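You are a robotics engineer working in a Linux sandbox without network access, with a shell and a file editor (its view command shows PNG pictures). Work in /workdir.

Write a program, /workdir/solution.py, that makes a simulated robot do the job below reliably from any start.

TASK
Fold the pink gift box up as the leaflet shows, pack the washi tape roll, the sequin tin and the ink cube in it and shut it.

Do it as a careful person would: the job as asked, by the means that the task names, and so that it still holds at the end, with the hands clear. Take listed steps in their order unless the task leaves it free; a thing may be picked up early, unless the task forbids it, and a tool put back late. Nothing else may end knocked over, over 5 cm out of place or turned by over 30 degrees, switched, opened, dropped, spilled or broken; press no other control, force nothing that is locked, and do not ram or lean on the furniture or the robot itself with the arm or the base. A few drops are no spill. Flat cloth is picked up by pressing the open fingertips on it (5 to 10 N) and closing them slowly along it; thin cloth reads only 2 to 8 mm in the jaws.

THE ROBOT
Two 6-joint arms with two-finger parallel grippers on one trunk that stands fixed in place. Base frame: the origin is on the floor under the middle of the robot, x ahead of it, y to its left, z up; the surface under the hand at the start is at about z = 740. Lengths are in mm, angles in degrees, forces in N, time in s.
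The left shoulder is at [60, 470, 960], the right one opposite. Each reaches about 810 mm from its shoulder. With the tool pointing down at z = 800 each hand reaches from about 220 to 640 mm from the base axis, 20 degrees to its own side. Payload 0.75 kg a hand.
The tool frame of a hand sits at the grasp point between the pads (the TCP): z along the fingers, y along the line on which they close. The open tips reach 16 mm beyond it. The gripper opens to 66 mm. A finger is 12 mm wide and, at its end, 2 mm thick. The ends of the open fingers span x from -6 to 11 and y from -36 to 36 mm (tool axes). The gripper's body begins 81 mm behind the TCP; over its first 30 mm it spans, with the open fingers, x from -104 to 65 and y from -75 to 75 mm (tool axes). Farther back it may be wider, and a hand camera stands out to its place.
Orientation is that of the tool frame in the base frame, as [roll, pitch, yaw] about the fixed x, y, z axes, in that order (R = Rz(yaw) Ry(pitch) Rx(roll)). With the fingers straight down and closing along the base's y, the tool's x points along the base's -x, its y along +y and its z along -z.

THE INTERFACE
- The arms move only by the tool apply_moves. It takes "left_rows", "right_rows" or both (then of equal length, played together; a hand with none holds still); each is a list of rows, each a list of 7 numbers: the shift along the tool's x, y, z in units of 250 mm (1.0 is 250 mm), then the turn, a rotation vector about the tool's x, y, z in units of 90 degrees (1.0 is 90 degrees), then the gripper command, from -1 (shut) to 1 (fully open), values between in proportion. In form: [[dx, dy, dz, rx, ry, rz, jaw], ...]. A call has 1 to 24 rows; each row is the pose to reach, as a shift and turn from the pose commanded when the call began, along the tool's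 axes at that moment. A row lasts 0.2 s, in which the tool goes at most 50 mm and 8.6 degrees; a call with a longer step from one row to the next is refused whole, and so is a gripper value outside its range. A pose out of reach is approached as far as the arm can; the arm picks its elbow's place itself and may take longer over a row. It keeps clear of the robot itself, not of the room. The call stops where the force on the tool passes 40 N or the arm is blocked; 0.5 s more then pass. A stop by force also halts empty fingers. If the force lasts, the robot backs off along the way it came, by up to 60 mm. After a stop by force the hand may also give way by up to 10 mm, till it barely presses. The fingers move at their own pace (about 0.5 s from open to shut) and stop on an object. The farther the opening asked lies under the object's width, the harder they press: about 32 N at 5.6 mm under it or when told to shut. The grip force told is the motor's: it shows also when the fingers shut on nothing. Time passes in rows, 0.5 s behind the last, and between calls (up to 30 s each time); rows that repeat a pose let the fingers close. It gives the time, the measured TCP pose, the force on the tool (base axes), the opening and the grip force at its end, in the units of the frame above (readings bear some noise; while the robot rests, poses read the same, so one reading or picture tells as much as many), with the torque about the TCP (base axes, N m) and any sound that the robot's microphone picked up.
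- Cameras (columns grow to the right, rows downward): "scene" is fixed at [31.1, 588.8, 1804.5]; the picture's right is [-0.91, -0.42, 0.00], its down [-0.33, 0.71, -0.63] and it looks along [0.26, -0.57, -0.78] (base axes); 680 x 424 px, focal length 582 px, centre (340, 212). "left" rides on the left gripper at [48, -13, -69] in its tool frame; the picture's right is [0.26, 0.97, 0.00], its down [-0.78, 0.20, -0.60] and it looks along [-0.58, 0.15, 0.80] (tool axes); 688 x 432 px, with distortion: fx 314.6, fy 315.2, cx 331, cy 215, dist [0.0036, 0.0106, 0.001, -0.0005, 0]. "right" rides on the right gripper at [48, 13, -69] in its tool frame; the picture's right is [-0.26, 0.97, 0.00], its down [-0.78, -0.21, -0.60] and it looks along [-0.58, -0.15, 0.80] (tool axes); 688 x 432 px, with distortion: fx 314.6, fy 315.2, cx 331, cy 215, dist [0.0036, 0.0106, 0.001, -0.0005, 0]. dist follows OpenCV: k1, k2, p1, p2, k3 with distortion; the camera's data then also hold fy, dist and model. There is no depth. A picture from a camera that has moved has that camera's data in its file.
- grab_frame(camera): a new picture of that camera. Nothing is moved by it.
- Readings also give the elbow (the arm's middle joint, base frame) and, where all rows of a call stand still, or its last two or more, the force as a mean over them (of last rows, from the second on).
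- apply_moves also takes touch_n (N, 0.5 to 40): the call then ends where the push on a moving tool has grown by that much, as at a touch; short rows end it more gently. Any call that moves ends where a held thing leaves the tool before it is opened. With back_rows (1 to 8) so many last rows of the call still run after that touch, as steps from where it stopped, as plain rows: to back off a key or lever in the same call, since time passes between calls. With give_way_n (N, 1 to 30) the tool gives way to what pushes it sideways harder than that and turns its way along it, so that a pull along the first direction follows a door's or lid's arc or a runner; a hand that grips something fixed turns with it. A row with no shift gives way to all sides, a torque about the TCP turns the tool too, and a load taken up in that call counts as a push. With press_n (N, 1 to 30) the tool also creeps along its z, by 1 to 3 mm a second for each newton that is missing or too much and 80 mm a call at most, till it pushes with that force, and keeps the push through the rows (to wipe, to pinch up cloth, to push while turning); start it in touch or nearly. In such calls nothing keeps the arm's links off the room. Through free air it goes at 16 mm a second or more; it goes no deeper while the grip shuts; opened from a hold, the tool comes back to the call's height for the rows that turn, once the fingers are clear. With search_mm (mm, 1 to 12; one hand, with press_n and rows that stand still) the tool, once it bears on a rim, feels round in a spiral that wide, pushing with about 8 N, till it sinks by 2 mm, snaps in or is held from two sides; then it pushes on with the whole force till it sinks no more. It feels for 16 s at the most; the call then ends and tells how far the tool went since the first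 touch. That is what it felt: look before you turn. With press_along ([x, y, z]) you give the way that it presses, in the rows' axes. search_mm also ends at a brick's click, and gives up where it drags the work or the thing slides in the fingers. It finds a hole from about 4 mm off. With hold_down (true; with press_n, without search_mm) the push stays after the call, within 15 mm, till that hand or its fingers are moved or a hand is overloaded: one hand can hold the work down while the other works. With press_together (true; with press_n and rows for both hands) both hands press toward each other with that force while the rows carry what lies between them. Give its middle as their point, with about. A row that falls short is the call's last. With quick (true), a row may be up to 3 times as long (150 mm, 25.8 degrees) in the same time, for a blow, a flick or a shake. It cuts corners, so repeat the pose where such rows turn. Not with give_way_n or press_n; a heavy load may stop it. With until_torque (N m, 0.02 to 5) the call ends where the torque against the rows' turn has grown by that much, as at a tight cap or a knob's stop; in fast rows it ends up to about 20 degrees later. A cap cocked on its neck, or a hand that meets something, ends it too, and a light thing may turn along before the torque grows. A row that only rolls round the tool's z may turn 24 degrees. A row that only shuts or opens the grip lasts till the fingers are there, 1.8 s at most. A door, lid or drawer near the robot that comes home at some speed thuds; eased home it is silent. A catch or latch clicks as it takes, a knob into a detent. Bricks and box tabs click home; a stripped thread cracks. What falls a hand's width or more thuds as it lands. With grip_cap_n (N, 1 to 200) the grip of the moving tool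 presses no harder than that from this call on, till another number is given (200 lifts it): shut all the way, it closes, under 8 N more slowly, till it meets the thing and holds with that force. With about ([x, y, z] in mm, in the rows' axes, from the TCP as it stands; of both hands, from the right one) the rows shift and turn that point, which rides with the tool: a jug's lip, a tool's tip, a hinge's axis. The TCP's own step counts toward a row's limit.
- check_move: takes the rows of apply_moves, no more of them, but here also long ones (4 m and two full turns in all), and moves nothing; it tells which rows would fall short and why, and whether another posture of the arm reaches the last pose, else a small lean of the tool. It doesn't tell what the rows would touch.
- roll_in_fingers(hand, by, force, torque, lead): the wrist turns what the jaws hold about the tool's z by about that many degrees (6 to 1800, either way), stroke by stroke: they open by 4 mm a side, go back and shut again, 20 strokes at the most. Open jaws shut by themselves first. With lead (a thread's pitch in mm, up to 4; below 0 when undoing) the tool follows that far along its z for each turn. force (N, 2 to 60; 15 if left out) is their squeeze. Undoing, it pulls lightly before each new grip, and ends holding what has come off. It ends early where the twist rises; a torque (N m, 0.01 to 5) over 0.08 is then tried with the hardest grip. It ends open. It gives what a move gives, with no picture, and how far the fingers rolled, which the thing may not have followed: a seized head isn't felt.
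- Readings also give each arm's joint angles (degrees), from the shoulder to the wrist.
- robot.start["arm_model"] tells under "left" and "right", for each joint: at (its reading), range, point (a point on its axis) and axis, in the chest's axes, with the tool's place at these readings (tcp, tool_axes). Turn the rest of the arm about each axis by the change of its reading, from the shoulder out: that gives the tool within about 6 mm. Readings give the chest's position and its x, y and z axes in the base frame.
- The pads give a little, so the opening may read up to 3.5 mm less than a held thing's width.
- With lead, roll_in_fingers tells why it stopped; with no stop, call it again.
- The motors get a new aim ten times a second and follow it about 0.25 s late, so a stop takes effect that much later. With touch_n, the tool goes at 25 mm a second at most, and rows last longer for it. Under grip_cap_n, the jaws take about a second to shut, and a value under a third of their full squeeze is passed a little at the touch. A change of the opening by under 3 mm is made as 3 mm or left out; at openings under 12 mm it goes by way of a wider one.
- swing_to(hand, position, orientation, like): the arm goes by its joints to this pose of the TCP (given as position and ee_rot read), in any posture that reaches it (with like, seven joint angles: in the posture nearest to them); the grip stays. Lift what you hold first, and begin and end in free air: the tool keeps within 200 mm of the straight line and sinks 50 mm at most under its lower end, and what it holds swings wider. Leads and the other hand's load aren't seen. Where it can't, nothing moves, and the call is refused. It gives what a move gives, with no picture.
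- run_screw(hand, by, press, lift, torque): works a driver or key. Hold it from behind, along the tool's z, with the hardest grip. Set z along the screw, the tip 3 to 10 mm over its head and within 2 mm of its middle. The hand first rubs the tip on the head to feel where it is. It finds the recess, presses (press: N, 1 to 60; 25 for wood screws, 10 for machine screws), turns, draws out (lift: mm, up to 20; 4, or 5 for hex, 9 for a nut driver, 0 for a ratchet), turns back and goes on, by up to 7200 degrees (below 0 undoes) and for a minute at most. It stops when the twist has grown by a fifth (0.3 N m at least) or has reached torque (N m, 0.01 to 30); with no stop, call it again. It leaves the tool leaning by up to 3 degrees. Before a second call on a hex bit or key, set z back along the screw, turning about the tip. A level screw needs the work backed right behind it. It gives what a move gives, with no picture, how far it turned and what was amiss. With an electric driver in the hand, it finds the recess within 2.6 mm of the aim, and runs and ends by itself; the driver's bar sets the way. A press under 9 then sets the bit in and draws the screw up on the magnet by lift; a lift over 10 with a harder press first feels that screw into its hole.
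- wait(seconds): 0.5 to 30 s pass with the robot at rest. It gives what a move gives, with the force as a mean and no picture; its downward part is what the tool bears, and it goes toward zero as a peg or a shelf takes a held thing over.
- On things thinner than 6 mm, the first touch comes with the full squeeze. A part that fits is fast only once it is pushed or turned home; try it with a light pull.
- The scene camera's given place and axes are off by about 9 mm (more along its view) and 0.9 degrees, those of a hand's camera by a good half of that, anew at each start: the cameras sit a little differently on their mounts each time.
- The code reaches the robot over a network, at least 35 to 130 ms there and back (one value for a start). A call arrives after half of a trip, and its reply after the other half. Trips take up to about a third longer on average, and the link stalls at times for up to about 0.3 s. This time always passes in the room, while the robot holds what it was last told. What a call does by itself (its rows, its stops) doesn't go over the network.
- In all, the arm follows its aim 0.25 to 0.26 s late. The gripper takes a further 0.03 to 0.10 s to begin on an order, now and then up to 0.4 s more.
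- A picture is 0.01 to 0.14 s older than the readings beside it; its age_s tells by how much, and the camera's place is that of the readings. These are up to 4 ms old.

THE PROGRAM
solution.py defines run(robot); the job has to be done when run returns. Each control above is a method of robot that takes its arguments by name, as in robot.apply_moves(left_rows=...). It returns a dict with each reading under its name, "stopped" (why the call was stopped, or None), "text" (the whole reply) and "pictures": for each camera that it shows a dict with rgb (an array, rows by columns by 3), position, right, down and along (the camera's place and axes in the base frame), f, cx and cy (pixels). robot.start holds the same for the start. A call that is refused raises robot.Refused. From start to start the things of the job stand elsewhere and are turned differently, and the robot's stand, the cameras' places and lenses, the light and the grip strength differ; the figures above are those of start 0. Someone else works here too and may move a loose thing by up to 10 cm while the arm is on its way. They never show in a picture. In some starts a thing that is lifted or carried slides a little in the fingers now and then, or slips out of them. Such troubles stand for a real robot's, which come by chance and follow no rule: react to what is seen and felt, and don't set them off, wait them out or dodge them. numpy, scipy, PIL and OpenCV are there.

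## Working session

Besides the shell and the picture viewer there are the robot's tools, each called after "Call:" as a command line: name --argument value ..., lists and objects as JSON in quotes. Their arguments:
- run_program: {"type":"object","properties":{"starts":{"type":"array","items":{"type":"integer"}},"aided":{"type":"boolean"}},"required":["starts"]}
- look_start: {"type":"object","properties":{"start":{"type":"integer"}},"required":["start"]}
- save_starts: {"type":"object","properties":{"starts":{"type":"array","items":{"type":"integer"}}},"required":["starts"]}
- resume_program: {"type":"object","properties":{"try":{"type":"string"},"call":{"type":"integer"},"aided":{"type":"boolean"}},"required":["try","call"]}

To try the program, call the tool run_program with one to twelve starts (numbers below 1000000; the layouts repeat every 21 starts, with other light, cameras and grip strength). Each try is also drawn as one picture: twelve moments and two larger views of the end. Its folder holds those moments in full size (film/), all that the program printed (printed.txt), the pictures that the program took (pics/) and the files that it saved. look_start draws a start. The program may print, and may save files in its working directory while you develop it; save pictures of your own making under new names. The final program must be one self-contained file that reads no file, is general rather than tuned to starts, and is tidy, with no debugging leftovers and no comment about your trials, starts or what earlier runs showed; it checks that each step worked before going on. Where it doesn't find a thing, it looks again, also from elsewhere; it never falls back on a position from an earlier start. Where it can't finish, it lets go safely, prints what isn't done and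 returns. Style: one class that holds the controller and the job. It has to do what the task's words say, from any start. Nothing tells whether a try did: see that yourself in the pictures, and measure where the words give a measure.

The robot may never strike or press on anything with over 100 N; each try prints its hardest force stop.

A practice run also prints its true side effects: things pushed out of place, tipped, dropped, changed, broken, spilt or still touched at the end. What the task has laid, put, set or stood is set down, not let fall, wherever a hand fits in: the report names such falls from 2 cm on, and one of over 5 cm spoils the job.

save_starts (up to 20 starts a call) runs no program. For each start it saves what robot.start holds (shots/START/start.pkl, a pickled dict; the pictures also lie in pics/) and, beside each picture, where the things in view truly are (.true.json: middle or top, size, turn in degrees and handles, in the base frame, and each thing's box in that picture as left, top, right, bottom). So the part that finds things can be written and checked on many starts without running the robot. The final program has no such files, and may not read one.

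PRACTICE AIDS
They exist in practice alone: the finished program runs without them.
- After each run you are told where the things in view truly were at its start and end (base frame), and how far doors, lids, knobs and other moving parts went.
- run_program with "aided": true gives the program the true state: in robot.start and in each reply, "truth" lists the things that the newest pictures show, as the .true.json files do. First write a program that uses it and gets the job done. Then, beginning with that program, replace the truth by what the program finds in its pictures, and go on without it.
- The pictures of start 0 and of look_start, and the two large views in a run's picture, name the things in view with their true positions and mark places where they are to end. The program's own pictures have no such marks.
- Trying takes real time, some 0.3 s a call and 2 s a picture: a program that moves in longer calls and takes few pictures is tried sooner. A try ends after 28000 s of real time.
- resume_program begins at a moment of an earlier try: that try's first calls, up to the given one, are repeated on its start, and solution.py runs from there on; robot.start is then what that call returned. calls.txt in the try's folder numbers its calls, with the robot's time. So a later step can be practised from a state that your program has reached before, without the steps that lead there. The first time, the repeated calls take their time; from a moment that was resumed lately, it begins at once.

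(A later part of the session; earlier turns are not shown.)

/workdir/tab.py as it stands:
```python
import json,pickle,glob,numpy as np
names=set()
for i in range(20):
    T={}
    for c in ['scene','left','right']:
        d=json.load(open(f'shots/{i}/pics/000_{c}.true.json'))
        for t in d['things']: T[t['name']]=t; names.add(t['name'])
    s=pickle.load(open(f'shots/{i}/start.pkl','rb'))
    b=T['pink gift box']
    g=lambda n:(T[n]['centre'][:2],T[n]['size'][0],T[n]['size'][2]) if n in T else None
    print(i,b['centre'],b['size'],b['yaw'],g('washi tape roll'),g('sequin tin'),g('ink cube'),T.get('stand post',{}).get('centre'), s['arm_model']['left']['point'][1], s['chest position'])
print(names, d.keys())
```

View /workdir/v/a.png

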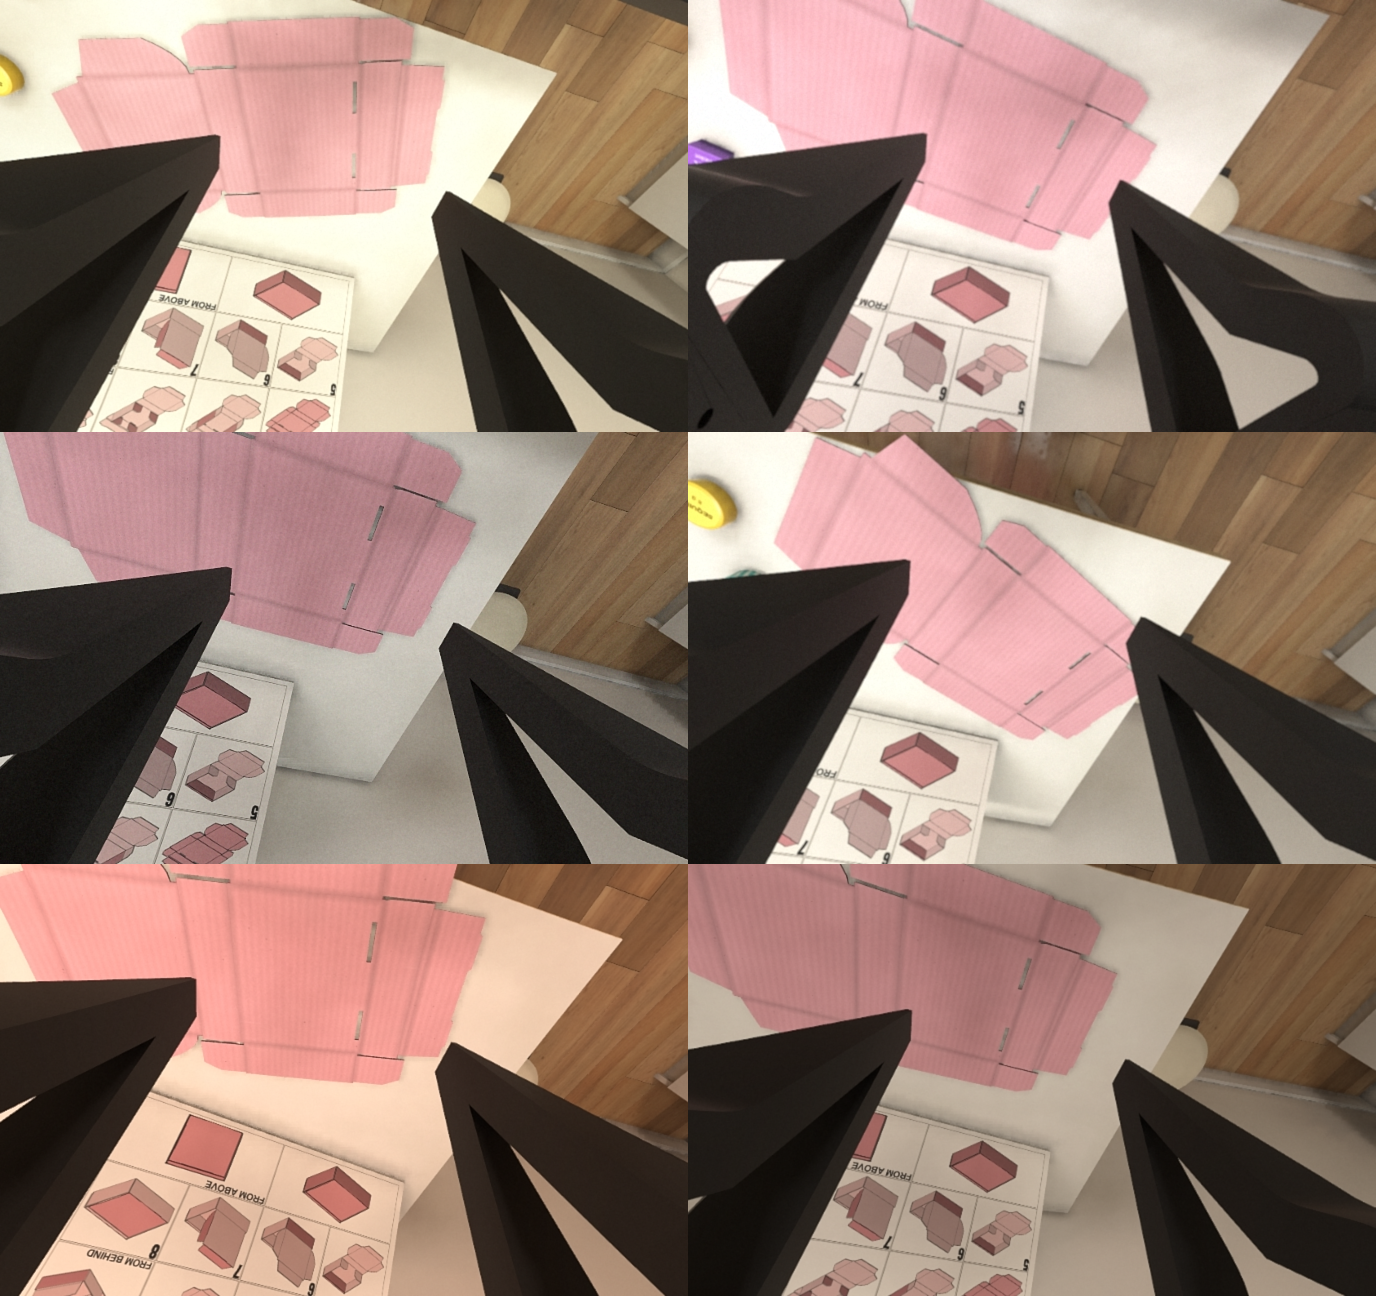

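```bash
cd /workdir; cat > solution.py <<'E'
import numpy as np, os, pickle
from scipy.spatial.transform import Rotation as Rot
def eul(e): return Rot.from_euler('xyz',e,degrees=True).as_matrix()
def run(robot):
    print(os.getcwd(), os.listdir('.'), os.path.exists('/workdir/tab.py'), [a for a in dir(robot) if not a.startswith('_')])
    s=robot.start
    print(s.keys())
    cmd={h:(np.array(s[h+'_position']),eul(s[h+'_ee_rot'])) for h in ('left','right')}
    def go(h,p,R,jaw=1,**k):
        p0,R0=cmd[h]; p=np.array(p,float)
        d=R0.T@(p-p0); rv=Rot.from_matrix(R0.T@R).as_rotvec(degrees=True)
        n=int(max(np.linalg.norm(d)/30,np.linalg.norm(rv)/7))+1
        rows=[[*(d*(i+1)/n/250),*(rv*(i+1)/n/90),jaw] for i in range(n)]
        r=robot.apply_moves(**{h+'_rows':rows},**k)
        cmd[h]=(p,R)
        print(h,p,r[h+'_position'],r[h+'_ee_rot'],r['stopped'],list(r['pictures']),r['clock'])
        return r
    D=eul([180,0,180])
    r=go('left',[450,80,1000],eul([0,-25,0])@D)
    print(r['text']); print(r.keys())
    robot.grab_frame(camera='left')
    r=go('left',[530,80,960],eul([0,-25,0])@D)
    robot.grab_frame(camera='left')
    r=go('left',[380,40,980],eul([0,25,0])@D)
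    r=robot.grab_frame(camera='left')
    print(r['text']); print(r.keys())
    r=go('left',[380,120,860],eul([0,25,0])@D)
    robot.grab_frame(camera='left')
    r=go('left',[400,-140,860],eul([0,25,0])@D)
    robot.grab_frame(camera='left')
    r=go('left',[400,-140,860],eul([0,25,0])@D,-1)
    robot.grab_frame(camera='left')
    r=go('left',[400,300,1000],D,-1)
    robot.grab_frame(camera='scene')
E
```

```text
(no output)
```

Call:
run_program --starts '[1]' --aided true

```text
start 1: the program ran to its end; ended at 13 s after 14 calls; force stops 0; side effects: none; picture: runs/002_start1/film.png
truly, at the start (base frame, mm): pink gift box middle [397.0, 3.0, 741.0], turned -162.0 degrees; washi tape roll middle [291.0, -288.0, 750.0], turned -82.0 degrees; pink gift box inside top [398.0, 1.0, 743.0], turned -162.0 degrees; sequin tin middle [419.0, -334.0, 750.0], turned -103.0 degrees; ink cube middle [579.0, -297.0, 750.0], turned -101.0 degrees; price board middle [409.0, -487.0, 777.0], turned -90.0 degrees; header sign middle [489.0, -487.0, 779.0], turned -90.0 degrees; stand post middle [574.0, -452.0, 835.0], turned -90.0 degrees; stand post middle [574.0, -522.0, 835.0], turned -90.0 degrees; ball nut middle [329.0, -455.0, 752.0], turned -90.0 degrees; parts holder middle [492.0, -487.0, 752.0], turned -90.0 degrees; ball nut middle [329.0, -519.0, 752.0], turned -90.0 degrees; pink gift box lid flap middle [480.0, -252.0, 741.0], turned to 0.0 degrees (shut 90.0, open 0.0); charm peg middle [393.0, -646.0, 758.0], turned -90.0 degrees; pink gift box right lid wing middle [366.0, -203.0, 741.0], turned to 0.0 degrees (shut 90.0, open 0.0); pink gift box right side middle [298.0, -29.0, 741.0], turned to 0.0 degrees (shut 90.0, open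 0.0)
truly, at the end (base frame, mm): pink gift box middle [397.0, 3.0, 741.0], turned -162.0 degrees; washi tape roll middle [291.0, -288.0, 750.0], turned -82.0 degrees; pink gift box inside top [398.0, 1.0, 743.0], turned -162.0 degrees; sequin tin middle [419.0, -334.0, 750.0], turned -103.0 degrees; ink cube middle [579.0, -297.0, 750.0], turned -101.0 degrees; price board middle [409.0, -487.0, 777.0], turned -90.0 degrees; header sign middle [489.0, -487.0, 779.0], turned -90.0 degrees; stand post middle [574.0, -452.0, 835.0], turned -90.0 degrees; stand post middle [574.0, -522.0, 835.0], turned -90.0 degrees; ball nut middle [329.0, -455.0, 752.0], turned -90.0 degrees; parts holder middle [492.0, -487.0, 752.0], turned -90.0 degrees; ball nut middle [329.0, -519.0, 752.0], turned -90.0 degrees; pink gift box lid flap middle [480.0, -252.0, 741.0], turned to 0.0 degrees (shut 90.0, open 0.0); charm peg middle [393.0, -646.0, 758.0], turned -90.0 degrees; pink gift box right lid wing middle [366.0, -203.0, 741.0], turned to 0.0 degrees (shut 90.0, open 0.0); pink gift box lid middle [454.0, -171.0, 741.0], turned to 0.0 degrees (shut 90.0, open 0.0)
truly, parts that move: pink gift box lid flap turns from 90 (shut) to 0 (open) degrees: 0 at the start, 0 to 0 on the way, 0 at the end; pink gift box right lid wing turns from 90 (shut) to 0 (open) degrees: 0 at the start, 0 to 0 on the way, 0 at the end; pink gift box right side turns from 90 (shut) to 0 (open) degrees: 0 at the start, 0 to 0 on the way, 0 at the end; pink gift box left front ear turns from 90 (shut) to 0 (open) degrees: -0 at the start, -0 to -0 on the way, -0 at the end; pink gift box left side turns from 90 (shut) to 0 (open) degrees: 0 at the start, 0 to 0 on the way, 0 at the end; pink gift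 box front wall turns from 90 (shut) to 0 (open) degrees: -0 at the start, -0 to -0 on the way, -0 at the end; pink gift box wall top turns from 90 (shut) to 0 (open) degrees: -0 at the start, -0 to -0 on the way, -0 at the end; pink gift box left back ear turns from 90 (shut) to 0 (open) degrees: 0 at the start, 0 to 0 on the way, 0 at the end
/workdir/runs/002_start1 ['.link', 'solution.py', 'printed.txt', 'pics'] True ['Refused', 'start']
dict_keys(['stopped', 'text', 'clock', 'left_position', 'left_ee_rot', 'left_contact_force', 'left_wrist_torque', 'left_opening', 'left_grip_force', 'left_joint angles', 'left_elbow', 'right_position', 'right_ee_rot', 'right_contact_force', 'right_wrist_torque', 'right_opening', 'right_grip_force', 'right_joint angles', 'right_elbow', 'chest position', 'chest axes', 'truth', 'pictures', 'arm_model'])
left [ 450.   80. 1000.] [451.1, 79.4, 989.1] [179.5, 23.8, 179.9] None [] 2.0
clock: 2.0
left_position: [451.1, 79.4, 989.1]
left_ee_rot: [179.5, 23.8, 179.9]
left_contact_force: [7.2, -8.1, 0.2]
left_wrist_torque: [0.05, 0.12, 0.08]
left_opening: 66.0
left_grip_force: 0.1
left_joint angles: [51.6, 29.9, 0.0, 63.7, -19.6, 72.6, 55.2]
left_elbow: [185.1, 312.0, 1189.9]
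right_position: [418.7, -423.0, 973.5]
right_ee_rot: [-179.9, -0.7, -179.9]
right_contact_force: [-0.5, 0.1, -0.7]
right_wrist_torque: [-0.02, -0.07, 0.02]
right_opening: 66.0
right_grip_force: 0.1
right_joint angles: [7.5, 3.2, 0.0, 102.9, 0.0, 74.7, 7.3]
right_elbow: [136.1, -460.0, 1256.0]
left joints allow a turn about the tool's z of: [230.0, -120.0]
chest position: [0.2, 0.1, 960.1]
chest axes: [[1.0, 0.0, 0.0], [0.0, 1.0, 0.0], [0.0, 0.0, 1.0]]
dict_keys(['stopped', 'text', 'clock', 'left_position', 'left_ee_rot', 'left_contact_force', 'left_wrist_torque', 'left_opening', 'left_grip_force', 'left_joint angles', 'left_elbow', 'right_position', 'right_ee_rot', 'right_contact_force', 'right_wrist_torque', 'right_opening', 'right_grip_force', 'right_joint angles', 'right_elbow', "left joints allow a turn about the tool's z of", 'chest position', 'chest axes', 'truth', 'pictures'])
left [530.  80. 960.] [530.3, 80.9, 960.8] [-179.5, 24.8, -179.7] None [] 3.2
left [380.  40. 980.] [455.3, 61.3, 969.5] [-179.8, -0.1, 179.9] None [] 5.1
taken
dict_keys(['stopped', 'text', 'taken', 'truth', 'pictures'])
left [380. 120. 860.] [504.4, 141.1, 855.9] [-179.8, -0.6, -179.8] None [] 6.8
left [ 400. -140.  860.] [507.9, 74.3, 863.4] [-179.4, -0.1, 179.7] None [] 8.1
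left [ 400. -140.  860.] [507.4, 75.2, 861.4] [-179.6, -0.3, 179.9] None [] 9.4
left [ 400.  300. 1000.] [448.8, 517.5, 980.6] [-178.6, 24.0, -179.3] None [] 13.3
```

```bash
cd /workdir/runs/002_start1; ls . pics film | tr '\n' ' '; cut -c1-300 calls.txt; python3 -c "
from PIL import Image
import glob
fs=sorted(glob.glob('pics/*_left.png'))[1:]
ims=[Image.open(f).rotate(180) for f in fs]
W=Image.new('RGB',(688*2,432*3))
for i,m in enumerate(ims): W.paste(m,((i%2)*688,(i//2)*432))
W.save('/workdir/v/a.png')
"
```

```text
.: calls.txt film film.png pics printed.txt solution.py  film: 00_0s.png 01_0s.png 02_5s.png 03_5s.png 04_5s.png 05_13s.png 06_13s.png 07_13s.png 08_13s.png 09_13s.png 10_13s.png 11_13s.png  pics: 000_left.json 000_left.png 000_right.json 000_right.png 000_scene.json 000_scene.png 002_left.json 002_left.png 004_left.json 004_left.png 007_left.json 007_left.png 009_left.json 009_left.png 011_left.json 011_left.png 013_left.json 013_left.png 016_scene.json 016_scene.png 1 2.0 s apply_moves
2 2.0 s grab_frame
3 3.2 s apply_moves
4 3.2 s grab_frame
5 5.1 s apply_moves
6 5.2 s grab_frame
7 6.8 s apply_moves
8 6.9 s grab_frame
9 8.1 s apply_moves
10 8.2 s grab_frame
11 9.4 s apply_moves
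12 9.4 s grab_frame
13 13.3 s apply_moves
14 13.4 s grab_frame
```

View /workdir/v/a.png

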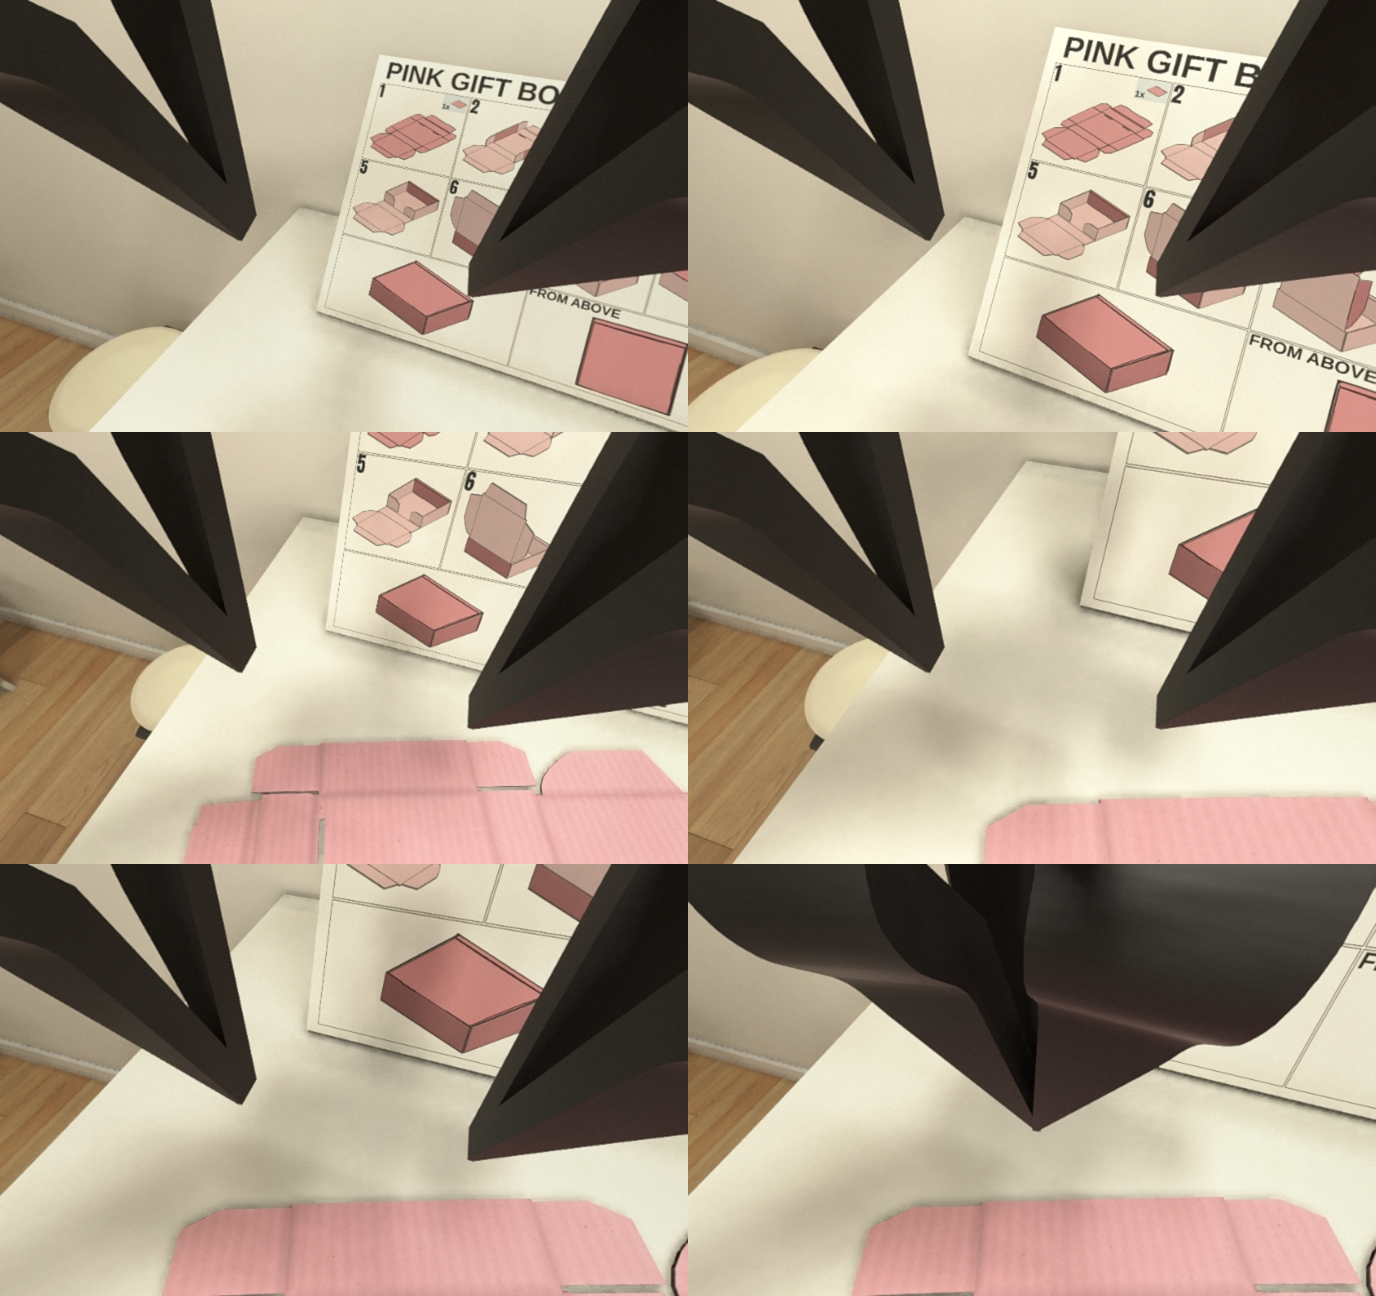

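```bash
cd /workdir; cat > solution.py <<'E'
import numpy as np, os, pickle
from scipy.spatial.transform import Rotation as Rot
def eul(e): return Rot.from_euler('xyz',e,degrees=True).as_matrix()
def run(robot):
    s=robot.start
    print(s['text'][:200]); print(s['right_position'])
    cmd={h:(np.array(s[h+'_position']),eul(s[h+'_ee_rot'])) for h in ('left','right')}
    def go(h,p,R,jaw=1,**k):
        p0,R0=cmd[h]; p=np.array(p,float)
        d=R0.T@(p-p0); rv=Rot.from_matrix(R0.T@R).as_rotvec(degrees=True)
        n=int(max(np.linalg.norm(d)/30,np.linalg.norm(rv)/7))+1
        rows=[[*(d*(i+1)/n/250),*(rv*(i+1)/n/90),jaw] for i in range(n)]
        c=robot.check_move(**{h+'_rows':rows}); print('CHECK',c['text'][:300], [k for k in c])
        r=robot.apply_moves(**{h+'_rows':rows},**k)
        cmd[h]=(p,R)
        print(h,p,r[h+'_position'],r[h+'_ee_rot'],r[h+'_joint angles'],r['stopped'],r['clock'],[l for l in r['text'].split('\n') if not l.startswith(('left','right','chest','clock'))])
        return r
    D=eul([180,0,180])
    r=go('left',[520,0,1010],eul([0,-25,0])@D)
    robot.grab_frame(camera='left')
    r=go('left',[530,-70,1010],eul([0,-25,0])@D)
    robot.grab_frame(camera='left')
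    r=go('left',[530,-70,960],eul([0,-25,0])@D)
    robot.grab_frame(camera='left')
    r=go('left',[530,-130,980],eul([0,-25,0])@D)
    robot.grab_frame(camera='left')
    r=go('left',[380,40,980],eul([0,25,0])@D)
    r=robot.grab_frame(camera='left')
E
```

```text
(no output)
```

Call:
run_program --starts '[1]'

```text
start 1: the program ran to its end; ended at 6 s after 15 calls; force stops 0; side effects: none; picture: runs/003_start1/film.png
truly, at the start (base frame, mm): pink gift box middle [397.0, 3.0, 741.0], turned -162.0 degrees; washi tape roll middle [291.0, -288.0, 750.0], turned -82.0 degrees; pink gift box inside top [398.0, 1.0, 743.0], turned -162.0 degrees; sequin tin middle [419.0, -334.0, 750.0], turned -103.0 degrees; ink cube middle [579.0, -297.0, 750.0], turned -101.0 degrees; price board middle [409.0, -487.0, 777.0], turned -90.0 degrees; header sign middle [489.0, -487.0, 779.0], turned -90.0 degrees; stand post middle [574.0, -452.0, 835.0], turned -90.0 degrees; stand post middle [574.0, -522.0, 835.0], turned -90.0 degrees; ball nut middle [329.0, -455.0, 752.0], turned -90.0 degrees; parts holder middle [492.0, -487.0, 752.0], turned -90.0 degrees; ball nut middle [329.0, -519.0, 752.0], turned -90.0 degrees; pink gift box lid flap middle [480.0, -252.0, 741.0], turned to 0.0 degrees (shut 90.0, open 0.0); charm peg middle [393.0, -646.0, 758.0], turned -90.0 degrees; pink gift box right lid wing middle [366.0, -203.0, 741.0], turned to 0.0 degrees (shut 90.0, open 0.0); pink gift box right side middle [298.0, -29.0, 741.0], turned to 0.0 degrees (shut 90.0, open 0.0)
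truly, at the end (base frame, mm): pink gift box middle [397.0, 3.0, 741.0], turned -162.0 degrees; washi tape roll middle [291.0, -288.0, 750.0], turned -82.0 degrees; pink gift box inside top [398.0, 1.0, 743.0], turned -162.0 degrees; sequin tin middle [419.0, -334.0, 750.0], turned -103.0 degrees; ink cube middle [579.0, -297.0, 750.0], turned -101.0 degrees; price board middle [409.0, -487.0, 777.0], turned -90.0 degrees; header sign middle [489.0, -487.0, 779.0], turned -90.0 degrees; stand post middle [574.0, -452.0, 835.0], turned -90.0 degrees; stand post middle [574.0, -522.0, 835.0], turned -90.0 degrees; parts holder middle [492.0, -487.0, 752.0], turned -90.0 degrees; pink gift box lid flap middle [480.0, -252.0, 741.0], turned to 0.0 degrees (shut 90.0, open 0.0); charm peg middle [393.0, -646.0, 758.0], turned -90.0 degrees; pink gift box right lid wing middle [366.0, -203.0, 741.0], turned to 0.0 degrees (shut 90.0, open 0.0); pink gift box lid middle [454.0, -171.0, 741.0], turned to 0.0 degrees (shut 90.0, open 0.0); charm peg middle [393.0, -688.0, 758.0], turned -90.0 degrees; pink gift box right front ear middle [268.0, 63.0, 741.0], turned to -0.0 degrees (shut 90.0, open 0.0)
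truly, parts that move: pink gift box lid flap turns from 90 (shut) to 0 (open) degrees: 0 at the start, 0 to 0 on the way, 0 at the end; pink gift box right lid wing turns from 90 (shut) to 0 (open) degrees: 0 at the start, 0 to 0 on the way, 0 at the end; pink gift box right side turns from 90 (shut) to 0 (open) degrees: 0 at the start, 0 to 0 on the way, 0 at the end; pink gift box right front ear turns from 90 (shut) to 0 (open) degrees: -0 at the start, -0 to -0 on the way, -0 at the end; pink gift box front wall turns from 90 (shut) to 0 (open) degrees: -0 at the start, -0 to -0 on the way, -0 at the end; pink gift box right back ear turns from 90 (shut) to 0 (open) degrees: 0 at the start, 0 to 0 on the way, 0 at the end; pink gift box lid turns from 90 (shut) to 0 (open) degrees: 0 at the start, 0 to 0 on the way, 0 at the end
clock: 0.0
left_position: [288.1, 3.0, 1061.8]
left_ee_rot: [179.1, -0.4, 179.7]
left_contact_force: [0.6, 0.8, -0.3]
left_wrist_torque: [0.03, -0.02, 0.02]
left_opening: 66.0
left_grip_force: 0.1
lef
[418.8, -423.0, 973.5]
CHECK left hand would fall short: row 2, 3, 4, 5, 6, 7, 8 (row 2: the arm is stretched; short by 31.0 mm and 3.0 degrees; no clear posture reaches the last pose from here; it does with the tool turned by [-19.0, -21.0, -9.0] degrees about the base axes) ['stopped', 'text', 'left hand would fall short', 'pictures']
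left [ 520.    0. 1010.] [306.5, 3.9, 1060.3] [179.8, 1.5, 179.9] [62.6, 46.7, 0.0, 16.0, -1.6, 116.8, 61.8] None 0.8 []
CHECK left hand would fall short: row 1, 2, 3 (row 1: the arm is stretched; short by 23.0 mm and 0.0 degrees; no clear posture reaches the last pose from here) ['stopped', 'text', 'left hand would fall short', 'pictures']
left [ 530.  -70. 1010.] [306.6, 3.7, 1060.4] [179.8, 1.5, 179.9] [62.6, 46.8, 0.0, 15.9, -1.6, 116.8, 61.8] None 1.7 []
CHECK every row is in reach ['stopped', 'text', 'every row is in reach', 'pictures']
left [530. -70. 960.] [286.6, 4.0, 1001.4] [178.3, 0.9, 179.5] [64.7, 35.8, 0.0, 48.0, -1.5, 97.3, 64.0] None 2.9 []
CHECK left hand would fall short: row 2, 3 (row 2: the arm is stretched; short by 10.0 mm and 0.0 degrees; no clear posture reaches the last pose from here; it does with the tool turned by [-30.0, 0.0, -1.0] degrees about the base axes) ['stopped', 'text', 'left hand would fall short', 'pictures']
left [ 530. -130.  980.] [290.4, -26.0, 1022.4] [179.7, 1.5, 179.4] [65.6, 50.8, 0.0, 16.0, -1.6, 112.9, 64.4] None 4.0 []
CHECK every row is in reach ['stopped', 'text', 'every row is in reach', 'pictures']
left [380.  40. 980.] [154.5, 141.0, 1075.1] [178.5, -47.7, -179.0] [53.8, 10.4, 0.0, 86.3, 39.3, 111.5, 59.6] None 6.3 []
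```

```bash
cd /workdir; cat > kin.py <<'E'
import numpy as np
from scipy.spatial.transform import Rotation as Rot
def eul(e): return Rot.from_euler('xyz',e,degrees=True).as_matrix()
def rot(axis,deg):
    a=np.asarray(axis,float); return Rot.from_rotvec(a/np.linalg.norm(a)*np.radians(deg)).as_matrix()
def rvec(R): return Rot.from_matrix(R).as_rotvec(degrees=True)
def unit(v): v=np.asarray(v,float); return v/np.linalg.norm(v)
class Kin:
    def __init__(s,start,h):
        m=start['arm_model'][h]; k=[0,1,3,4,5,6]
        C=np.array(start['chest axes']).T; c=np.array(start['chest position'])
        s.at=np.array(m['at'])[k]; s.rng=np.array(m['range'])[k]
        s.pt=np.array(m['point'])[k]@C.T+c; s.ax=np.array([unit(a) for a in np.array(m['axis'])[k]@C.T])
        s.tcp=C@np.array(m['tcp'])+c; s.R=Rot.from_matrix(C@np.array(m['tool_axes']).T).as_matrix()
    def fk(s,q,full=False):
        R=np.eye(3); t=np.zeros(3); P=[];A=[]
        for i in range(6):
            P.append(R@s.pt[i]+t); A.append(R@s.ax[i])
            Ri=rot(s.ax[i],q[i]-s.at[i]); t=t+R@(s.pt[i]-Ri@s.pt[i]); R=R@Ri
        if full: return R@s.tcp+t,R@s.R,np.array(P),np.array(A)
        return R@s.tcp+t,R@s.R
    def jac(s,q):
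        p,R,P,A=s.fk(q,True)
        return np.vstack([np.cross(A,p-P).T,A.T])
    def ik(s,p,R,q):
        q=np.array(q,float); lo=s.rng[:,0].copy(); lo[2]=17
        for _ in range(60):
            p1,R1,P,A=s.fk(q,True)
            e=np.r_[p-p1,np.radians(rvec(R@R1.T))*200]
            if np.linalg.norm(e)<.05: break
            J=np.vstack([np.cross(A,p1-P).T,A.T*200])
            d=np.degrees(np.linalg.solve(J.T@J+25*np.eye(6),J.T@e))
            q=np.clip(q+d*min(1,15/np.abs(d).max()),lo,s.rng[:,1])
        return q,np.linalg.norm(e)
E
python3 - <<'E'
import pickle,numpy as np
from kin import *
np.set_printoptions(precision=1,suppress=True)
s=pickle.load(open('shots/1/start.pkl','rb'))
K=Kin(s,'left'); D=eul([180,0,180])
for p,R in [([450,80,1000],eul([0,-25,0])@D),([530,80,960],eul([0,-25,0])@D),([455,61,975],D),([500,0,980],eul([-25,-25,0])@D)]:
    print(K.ik(np.array(p),R,K.at))
for i in range(20):
    s=pickle.load(open(f'shots/{i}/start.pkl','rb'))
    out=[i,s['left_position'],s['right_position']]
    for h in ('left','right'):
        p=s['pictures'][h]; R=eul(s[h+'_ee_rot']); out+=[R.T@(p['position']-s[h+'_position']),R.T@p['along']*100,p['f'],p['cx'],p['cy'],p['rgb'].shape[:2]]
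    print(*out, s['pictures']['scene']['position'].round(), s['pictures']['scene']['f'])
E
```

```text
(array([ 51.9,  28.6,  64.1, -20.4,  72.4,  55.5]), np.float64(0.008212879809387823))
(array([ 45.3,  43.1,  46.4, -18.3,  73.2,  47.9]), np.float64(0.0214700606879796))
(array([ 46. ,  58.5,  17. ,   0. , 111.4,  46. ]), np.float64(42.57123064882994))
(array([46.7, 37.6, 55.6,  0.9, 52. , 40.7]), np.float64(0.01833222660620943))
0 [286.9, -4.2, 943.8] [420.8, -418.3, 1053.6] [ 47.8 -12.  -70.3] [-57.6  15.1  80.3] 314.6 331.0 215.0 (432, 688) [ 47.7  13.3 -69.2] [-57.5 -15.4  80.4] 314.6 331.0 215.0 (432, 688) [  31.  589. 1804.] 582.5
1 [288.1, 3.0, 1061.8] [418.8, -423.0, 973.5] [ 47.1 -12.  -70.4] [-57.7  15.2  80.3] 314.6 331.0 215.0 (432, 688) [ 47.6  13.3 -69.1] [-57.6 -15.3  80.3] 314.6 331.0 215.0 (432, 688) [ 225.  538. 1392.] 490.7
2 [351.6, 14.7, 1009.9] [325.2, -262.8, 1064.9] [ 48.4 -12.2 -70.5] [-57.6  15.2  80.3] 314.6 331.0 215.0 (432, 688) [ 48.3  12.2 -69.1] [-57.6 -15.3  80.3] 314.6 331.0 215.0 (432, 688) [ 206. -739. 1412.] 582.5
3 [347.8, 57.2, 1026.2] [347.0, -337.4, 1015.6] [ 48.2 -12.3 -70.4] [-57.7  15.2  80.2] 314.6 331.0 215.0 (432, 688) [ 48.5  13.1 -68.9] [-57.6 -15.3  80.3] 314.6 331.0 215.0 (432, 688) [-116. -950. 1479.] 582.5
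4 [287.2, -9.0, 943.6] [409.0, -387.4, 1055.4] [ 48.4 -12.7 -70.4] [-57.6  15.3  80.3] 314.6 331.0 215.0 (432, 688) [ 48.2  12.2 -69.3] [-57.6 -15.2  80.3] 314.6 331.0 215.0 (432, 688) [-570. 1446. 1982.] 582.5
5 [288.0, -5.3, 1003.6] [298.3, -334.9, 1042.7] [ 47.4 -13.1 -70.4] [-57.7  15.3  80.2] 314.6 331.0 215.0 (432, 688) [ 47.4  12.4 -69.1] [-57.7 -15.2  80.2] 314.6 331.0 215.0 (432, 688) [  76.  806. 1672.] 582.5
6 [350.0, 38.1, 1005.7] [339.3, -366.6, 1047.3] [ 47.7 -12.4 -70.3] [-57.6  15.4  80.3] 314.6 331.0 215.0 (432, 688) [ 48.2  13.2 -69. ] [-57.7 -15.2  80.3] 314.6 331.0 215.0 (432, 688) [-174.  927. 1970.] 582.5
7 [348.5, 55.4, 1035.0] [373.6, -366.1, 996.6] [ 47.7 -12.  -70.2] [-57.7  15.2  80.2] 314.6 331.0 215.0 (432, 688) [ 48.2  13.1 -69.1] [-57.9 -15.4  80.1] 314.6 331.0 215.0 (432, 688) [  68.  759. 1692.] 582.5
8 [350.8, 24.3, 988.2] [315.4, -346.2, 1037.7] [ 47.4 -12.2 -70.5] [-57.7  15.3  80.2] 314.6 331.0 215.0 (432, 688) [ 47.5  13.2 -69.2] [-57.7 -15.2  80.2] 314.6 331.0 215.0 (432, 688) [ 198.  868. 1546.] 582.5
9 [283.5, 50.8, 1057.3] [478.9, -335.7, 991.6] [ 48.  -12.2 -70.4] [-57.7  15.3  80.2] 314.6 331.0 215.0 (432, 688) [ 48.   13.2 -68.9] [-57.7 -15.3  80.2] 314.6 331.0 215.0 (432, 688) [ 218.  462. 1512.] 462.4
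10 [347.8, 57.5, 1011.1] [347.1, -280.6, 990.0] [ 47.6 -12.8 -70.2] [-57.7  15.3  80.2] 314.6 331.0 215.0 (432, 688) [ 47.1  12.7 -69. ] [-57.7 -15.2  80.3] 314.6 331.0 215.0 (432, 688) [  26. -371. 1607.] 486.8
11 [351.0, 23.4, 974.8] [450.8, -388.7, 1029.8] [ 47.3 -12.4 -70.5] [-57.5  15.2  80.4] 314.6 331.0 215.0 (432, 688) [ 47.3  12.9 -69. ] [-57.6 -15.3  80.3] 314.6 331.0 215.0 (432, 688) [  86.  754. 1682.] 582.5
12 [287.2, -9.9, 976.7] [441.4, -349.9, 966.4] [ 48.3 -12.8 -70.3] [-57.6  15.3  80.3] 314.6 331.0 215.0 (432, 688) [ 48.1  12.1 -69.3] [-57.6 -15.4  80.3] 314.6 331.0 215.0 (432, 688) [  48. -747. 1302.] 582.5
13 [350.9, 25.5, 978.8] [357.8, -434.0, 1005.6] [ 47.6 -13.2 -70.4] [-57.8  15.4  80.2] 314.6 331.0 215.0 (432, 688) [ 47.3  12.1 -68.9] [-57.9 -15.2  80.1] 314.6 331.0 215.0 (432, 688) [-246. 1148. 1690.] 582.5
14 [342.2, 84.0, 1034.0] [399.3, -321.8, 1000.7] [ 47.5 -12.3 -70.5] [-57.7  15.4  80.2] 314.6 331.0 215.0 (432, 688) [ 47.4  13.1 -68.8] [-57.8 -15.2  80.2] 314.6 331.0 215.0 (432, 688) [ 288.  843. 1656.] 582.5
15 [351.9, 4.5, 982.4] [383.6, -412.9, 1025.5] [ 47.9 -11.8 -70.4] [-57.6  15.3  80.3] 314.6 331.0 215.0 (432, 688) [ 48.1  13.9 -68.9] [-57.6 -15.4  80.3] 314.6 331.0 215.0 (432, 688) [ 181.  599. 1304.] 491.2
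16 [287.2, 2.0, 944.0] [377.4, -310.7, 1013.8] [ 48.2 -12.5 -70.2] [-57.7  15.4  80.2] 314.6 331.0 215.0 (432, 688) [ 48.3  13.3 -68.9] [-57.7 -15.2  80.2] 314.6 331.0 215.0 (432, 688) [ -83.  628. 1716.] 582.5
17 [288.0, 16.3, 1065.3] [316.3, -365.1, 1047.4] [ 47.5 -13.1 -70.1] [-57.7  15.3  80.3] 314.6 331.0 215.0 (432, 688) [ 47.4  12.2 -69.4] [-57.7 -15.3  80.2] 314.6 331.0 215.0 (432, 688) [-505. 1454. 2024.] 582.5
18 [352.0, 1.0, 989.0] [376.7, -361.5, 987.9] [ 47.2 -12.4 -70.5] [-57.8  15.2  80.2] 314.6 331.0 215.0 (432, 688) [ 47.3  12.9 -69.3] [-57.7 -15.4  80.2] 314.6 331.0 215.0 (432, 688) [  63.  830. 1641.] 582.5
19 [350.7, 35.9, 1030.9] [418.4, -387.3, 1019.5] [ 47.7 -13.5 -70.3] [-57.7  15.5  80.2] 314.6 331.0 215.0 (432, 688) [ 47.3  11.7 -68.8] [-57.8 -15.1  80.2] 314.6 331.0 215.0 (432, 688) [ -38. -733. 1776.] 582.5
```

```bash
cd /workdir; cat > dev.py <<'E'
import numpy as np, pickle
from kin import *
np.set_printoptions(precision=1,suppress=True,linewidth=200)
D=eul([180,0,180])
def frame(z,y):
    z=unit(z); y=np.asarray(y,float); y=unit(y-z*(y@z)); return np.column_stack([np.cross(y,z),y,z])
class Dev:
    def __init__(s,robot):
        s.r=robot; s.last=robot.start
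        s.cmd={h:s.meas(h) for h in ('left','right')}
        s.jaw={h:s.last[h+'_opening']/33-1 for h in ('left','right')}
        s.jaw={h:float(np.clip(j,-1,1)) for h,j in s.jaw.items()}
        s.K={h:Kin(robot.start,h) for h in ('left','right')} if 'arm_model' in robot.start else None
        s.log=[]
    def meas(s,h): return np.array(s.last[h+'_position']),eul(s.last[h+'_ee_rot'])
    def q(s,h): return np.array(s.last[h+'_joint angles'])[[0,1,3,4,5,6]]
    def path(s,h,pts,step=30,turn=7):
        out=[]; p0,R0=s.cmd[h]
        for p,R in pts:
            p=np.array(p,float); rv=rvec(R0.T@R)
            n=int(max(np.linalg.norm(p-p0)/step,np.linalg.norm(rv)/turn))+1
            out+=[(p0+(p-p0)*(i+1)/n,R0@Rot.from_rotvec(rv*(i+1)/n,degrees=True).as_matrix()) for i in range(n)]
            p0,R0=p,R
        return out
    def play(s,paths,jaw={},quiet=False,**k):
        s.jaw.update(jaw)
        n=max(len(v) for v in paths.values())
        for a in range(0,n,24):
            rows={}; end={}
            for h,v in paths.items():
                p0,R0=s.cmd[h]; seg=[v[min(i,len(v)-1)] for i in range(a,min(n,a+24))]
                rows[h+'_rows']=[[*(R0.T@(p-p0)/250),*(rvec(R0.T@R)/90),s.jaw[h]] for p,R in seg]; end[h]=seg[-1]
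            r=s.last=s.r.apply_moves(**rows,**k)
            s.cmd.update(end)
            extra=[l for l in r['text'].split('\n') if not l.startswith(('left_','right_','chest','clock','left joints','right joints'))]
            for h in paths:
                p,R=s.meas(h)
                if not quiet or r['stopped'] or extra: print(f"t{r['clock']} {h} cmd",s.cmd[h][0],'err',p-s.cmd[h][0],rvec(R@s.cmd[h][1].T),'F',r[h+'_contact_force'],'q',s.q(h),'open',r[h+'_opening'],r['stopped'] or '',extra or '')
            if r['stopped']:
                for h in paths: s.cmd[h]=s.meas(h)
                break
        return r
    def go(s,h,p,R=None,jaw=None,step=30,turn=7,**k):
        R=s.cmd[h][1] if R is None else R
        return s.play({h:s.path(h,[(p,R)],step,turn)},{} if jaw is None else {h:jaw},**k)
    def shot(s,cam):
        r=s.r.grab_frame(camera=cam); pic=r['pictures'][cam]
        s.log.append(dict(cam=cam,pic=pic,read={k:v for k,v in s.last.items() if k not in('pictures','truth')},truth=r.get('truth'),cmd=dict(s.cmd)))
        return pic
    def save(s): pickle.dump(s.log,open('log.pkl','wb'))
E
cat > solution.py <<'E'
import sys; sys.path.insert(0,'/workdir')
from dev import *
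def run(robot):
    d=Dev(robot)
    d.go('left',[300,40,950],D)
    R=eul([-15,-30,0])@D
    for p in ([520,30,1000],[560,-30,1000],[560,-60,960]):
        d.go('left',p,R); d.shot('left')
    d.go('left',[400,60,950],eul([-15,0,0])@D)
    for p,e in (([400,40,960],[-25,15,0]),([400,-60,930],[-35,15,0]),([400,110,880],[-10,25,0]),([400,-20,860],[-25,25,0]),([400,-140,860],[-40,15,0])):
        d.go('left',p,eul(e)@D); d.shot('left')
    d.go('left',[400,100,950],eul([-15,0,0])@D)
    d.go('left',[300,400,950],D)
    d.shot('scene')
    d.save()
E
```

```text
(no output)
```

Call:
run_program --starts '[1]'

```text
start 1: the program ran to its end; ended at 21 s after 21 calls; force stops 0; side effects: none; picture: runs/004_start1/film.png
truly, at the start (base frame, mm): pink gift box middle [397.0, 3.0, 741.0], turned -162.0 degrees; washi tape roll middle [291.0, -288.0, 750.0], turned -82.0 degrees; pink gift box inside top [398.0, 1.0, 743.0], turned -162.0 degrees; sequin tin middle [419.0, -334.0, 750.0], turned -103.0 degrees; ink cube middle [579.0, -297.0, 750.0], turned -101.0 degrees; price board middle [409.0, -487.0, 777.0], turned -90.0 degrees; header sign middle [489.0, -487.0, 779.0], turned -90.0 degrees; stand post middle [574.0, -452.0, 835.0], turned -90.0 degrees; stand post middle [574.0, -522.0, 835.0], turned -90.0 degrees; ball nut middle [329.0, -455.0, 752.0], turned -90.0 degrees; parts holder middle [492.0, -487.0, 752.0], turned -90.0 degrees; ball nut middle [329.0, -519.0, 752.0], turned -90.0 degrees; pink gift box lid flap middle [480.0, -252.0, 741.0], turned to 0.0 degrees (shut 90.0, open 0.0); charm peg middle [393.0, -646.0, 758.0], turned -90.0 degrees; pink gift box right lid wing middle [366.0, -203.0, 741.0],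 turned to 0.0 degrees (shut 90.0, open 0.0); pink gift box right side middle [298.0, -29.0, 741.0], turned to 0.0 degrees (shut 90.0, open 0.0)
truly, at the end (base frame, mm): pink gift box middle [397.0, 3.0, 741.0], turned -162.0 degrees; washi tape roll middle [291.0, -288.0, 750.0], turned -82.0 degrees; pink gift box inside top [398.0, 1.0, 743.0], turned -162.0 degrees; sequin tin middle [419.0, -334.0, 750.0], turned -103.0 degrees; ink cube middle [579.0, -297.0, 750.0], turned -101.0 degrees; price board middle [409.0, -487.0, 777.0], turned -90.0 degrees; header sign middle [489.0, -487.0, 779.0], turned -90.0 degrees; stand post middle [574.0, -452.0, 835.0], turned -90.0 degrees; stand post middle [574.0, -522.0, 835.0], turned -90.0 degrees; ball nut middle [329.0, -455.0, 752.0], turned -90.0 degrees; parts holder middle [492.0, -487.0, 752.0], turned -90.0 degrees; ball nut middle [329.0, -519.0, 752.0], turned -90.0 degrees; pink gift box lid flap middle [480.0, -252.0, 741.0], turned to 0.0 degrees (shut 90.0, open 0.0); charm peg middle [393.0, -646.0, 758.0], turned -90.0 degrees; pink gift box right lid wing middle [366.0, -203.0, 741.0], turned to 0.0 degrees (shut 90.0, open 0.0); pink gift box lid middle [454.0, -171.0, 741.0], turned to 0.0 degrees (shut 90.0, open 0.0)
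truly, parts that move: pink gift box lid flap turns from 90 (shut) to 0 (open) degrees: 0 at the start, 0 to 0 on the way, 0 at the end; pink gift box right lid wing turns from 90 (shut) to 0 (open) degrees: 0 at the start, 0 to 0 on the way, 0 at the end; pink gift box right side turns from 90 (shut) to 0 (open) degrees: 0 at the start, 0 to 0 on the way, 0 at the end; pink gift box right front ear turns from 90 (shut) to 0 (open) degrees: -0 at the start, -0 to -0 on the way, -0 at the end; pink gift box front wall turns from 90 (shut) to 0 (open) degrees: -0 at the start, -0 to -0 on the way, -0 at the end; pink gift box wall top turns from 90 (shut) to 0 (open) degrees: -0 at the start, -0 to -0 on the way, -0 at the end; pink gift box inner wall turns from 90 (shut) to 0 (open) degrees: 0 at the start, 0 to 0 on the way, 0 at the end; pink gift box left side turns from 90 (shut) to 0 (open) degrees: 0 at the start, 0 to 0 on the way, 0 at the end
t1.4 left cmd [300.  40. 950.] err [ 0.4 -1.5 -7. ] [0.7 0.6 0.1] F [5.2, -8.3, -0.8] q [60.7 29.9 69.3  0.3 81.8 60.7] open 66.0  
t3.8 left cmd [ 520.   30. 1000.] err [-0.5  2.2  1.5] [-0.4  0.6  0.3] F [-2.2, 1.8, -0.5] q [ 46.6  37.8  50.6 -11.   60.5  45.8] open 66.0  
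t4.8 left cmd [ 560.  -30. 1000.] err [-18.6  29.7   1. ] [-0.3  0.1  0.1] F [-4.5, 3.5, 0.3] q [ 47.3  56.2  16.2 -10.4  76.   43.1] open 66.0  ['left hand out of reach, approached as far as the arm can: row 2 (row 2: the arm is stretched; short by 9.0 mm and 0.0 degrees)']
t5.6 left cmd [560. -60. 960.] err [-19.5  55.3  34.5] [-0.3  0.2 -0.1] F [-2.0, 2.8, 0.7] q [ 47.6  57.8  14.3 -10.4  76.4  43.1] open 66.0  ['left hand out of reach, approached as far as the arm can: row 1 (row 1: the arm is stretched; short by 18.0 mm and 0.0 degrees)']
t7.7 left cmd [400.  60. 950.] err [-17.9  51.9  24.9] [-0.1  0.3  0. ] F [5.5, -5.4, 0.1] q [43.5 18.3 82.9 11.9 69.  40.1] open 66.0  
t8.9 left cmd [400.  40. 960.] err [-20.8  56.3  35.1] [-0.1 -0.2 -0.1] F [-5.5, 3.9, -0.9] q [38.3 22.4 76.2 29.2 77.9 36.1] open 66.0  
t10.3 left cmd [400. -60. 930.] err [-21.2  57.   34.7] [-0.  -0.2 -0.2] F [-5.7, 5.6, -0.1] q [44.8 33.2 67.5 37.2 66.7 37.9] open 66.0  
t12.1 left cmd [400. 110. 880.] err [-18.9  51.9  26.3] [-0.4  0.6  0.4] F [7.7, -4.2, -2.2] q [33.8 31.2 78.7 22.9 86.2 31.5] open 66.0  
t13.8 left cmd [400. -20. 860.] err [-22.3  54.1  36.4] [-0.1  0.  -0.6] F [-6.0, 4.7, 0.1] q [41.7 41.  65.8 36.  76.8 37.1] open 66.0  
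t15.4 left cmd [ 400. -140.  860.] err [-24.   54.8  36.9] [ 0.1  0.1 -0.1] F [-4.4, 4.5, 1.4] q [50.2 48.5 54.7 41.6 58.4 38.9] open 66.0  
t17.8 left cmd [400. 100. 950.] err [-20.4  49.7  28.9] [-0.4  0.6  0.2] F [4.8, -5.5, -1.5] q [39.7 13.  89.9 13.1 67.9 36. ] open 66.0  
t20.6 left cmd [300. 400. 950.] err [-21.1  52.   29.5] [-1.4  0.2  0.2] F [4.1, -0.3, -0.8] q [  3.4 -24.4 129.6   1.5  74.9   3.2] open 66.0
```

```bash
cd /workdir; cat > sheet.py <<'E'
import sys,glob
from PIL import Image,ImageDraw
def sheet(fs,cols=2,scale=1,rot=False,out='/workdir/v/a.png',crop=None):
    ims=[]
    for f in fs:
        m=Image.open(f).convert('RGB') if isinstance(f,str) else Image.fromarray(f)
        if crop: m=m.crop(crop)
        if rot: m=m.rotate(180)
        m=m.resize((int(m.width*scale),int(m.height*scale)),Image.LANCZOS)
        if isinstance(f,str): ImageDraw.Draw(m).text((3,3),f.split('/')[-1],fill=(0,255,0))
        ims.append(m)
    w=max(m.width for m in ims);h=max(m.height for m in ims)
    W=Image.new('RGB',(w*cols,h*((len(ims)+cols-1)//cols)))
    for i,m in enumerate(ims): W.paste(m,((i%cols)*w,(i//cols)*h))
    W.save(out)
if __name__=='__main__':
    sheet(sys.argv[3:],int(sys.argv[1]),float(sys.argv[2]))
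E
python3 -c "
from sheet import *
fs=sorted(glob.glob('runs/004_start1/pics/*_left.png'))[1:]
sheet(fs[1:2]+['runs/002_start1/pics/007_left.png'],1,2,True,crop=(130,60,560,432))
sheet(fs[3:],2,1,True,out='v/b.png')
sheet(['shots/3/pics/000_scene.png'],1,5,out='v/c.png',crop=(380,50,560,270))
sheet(['shots/2/pics/000_scene.png'],1,4,out='v/d.png',crop=(460,0,680,320))
"
```

```text
(no output)
```

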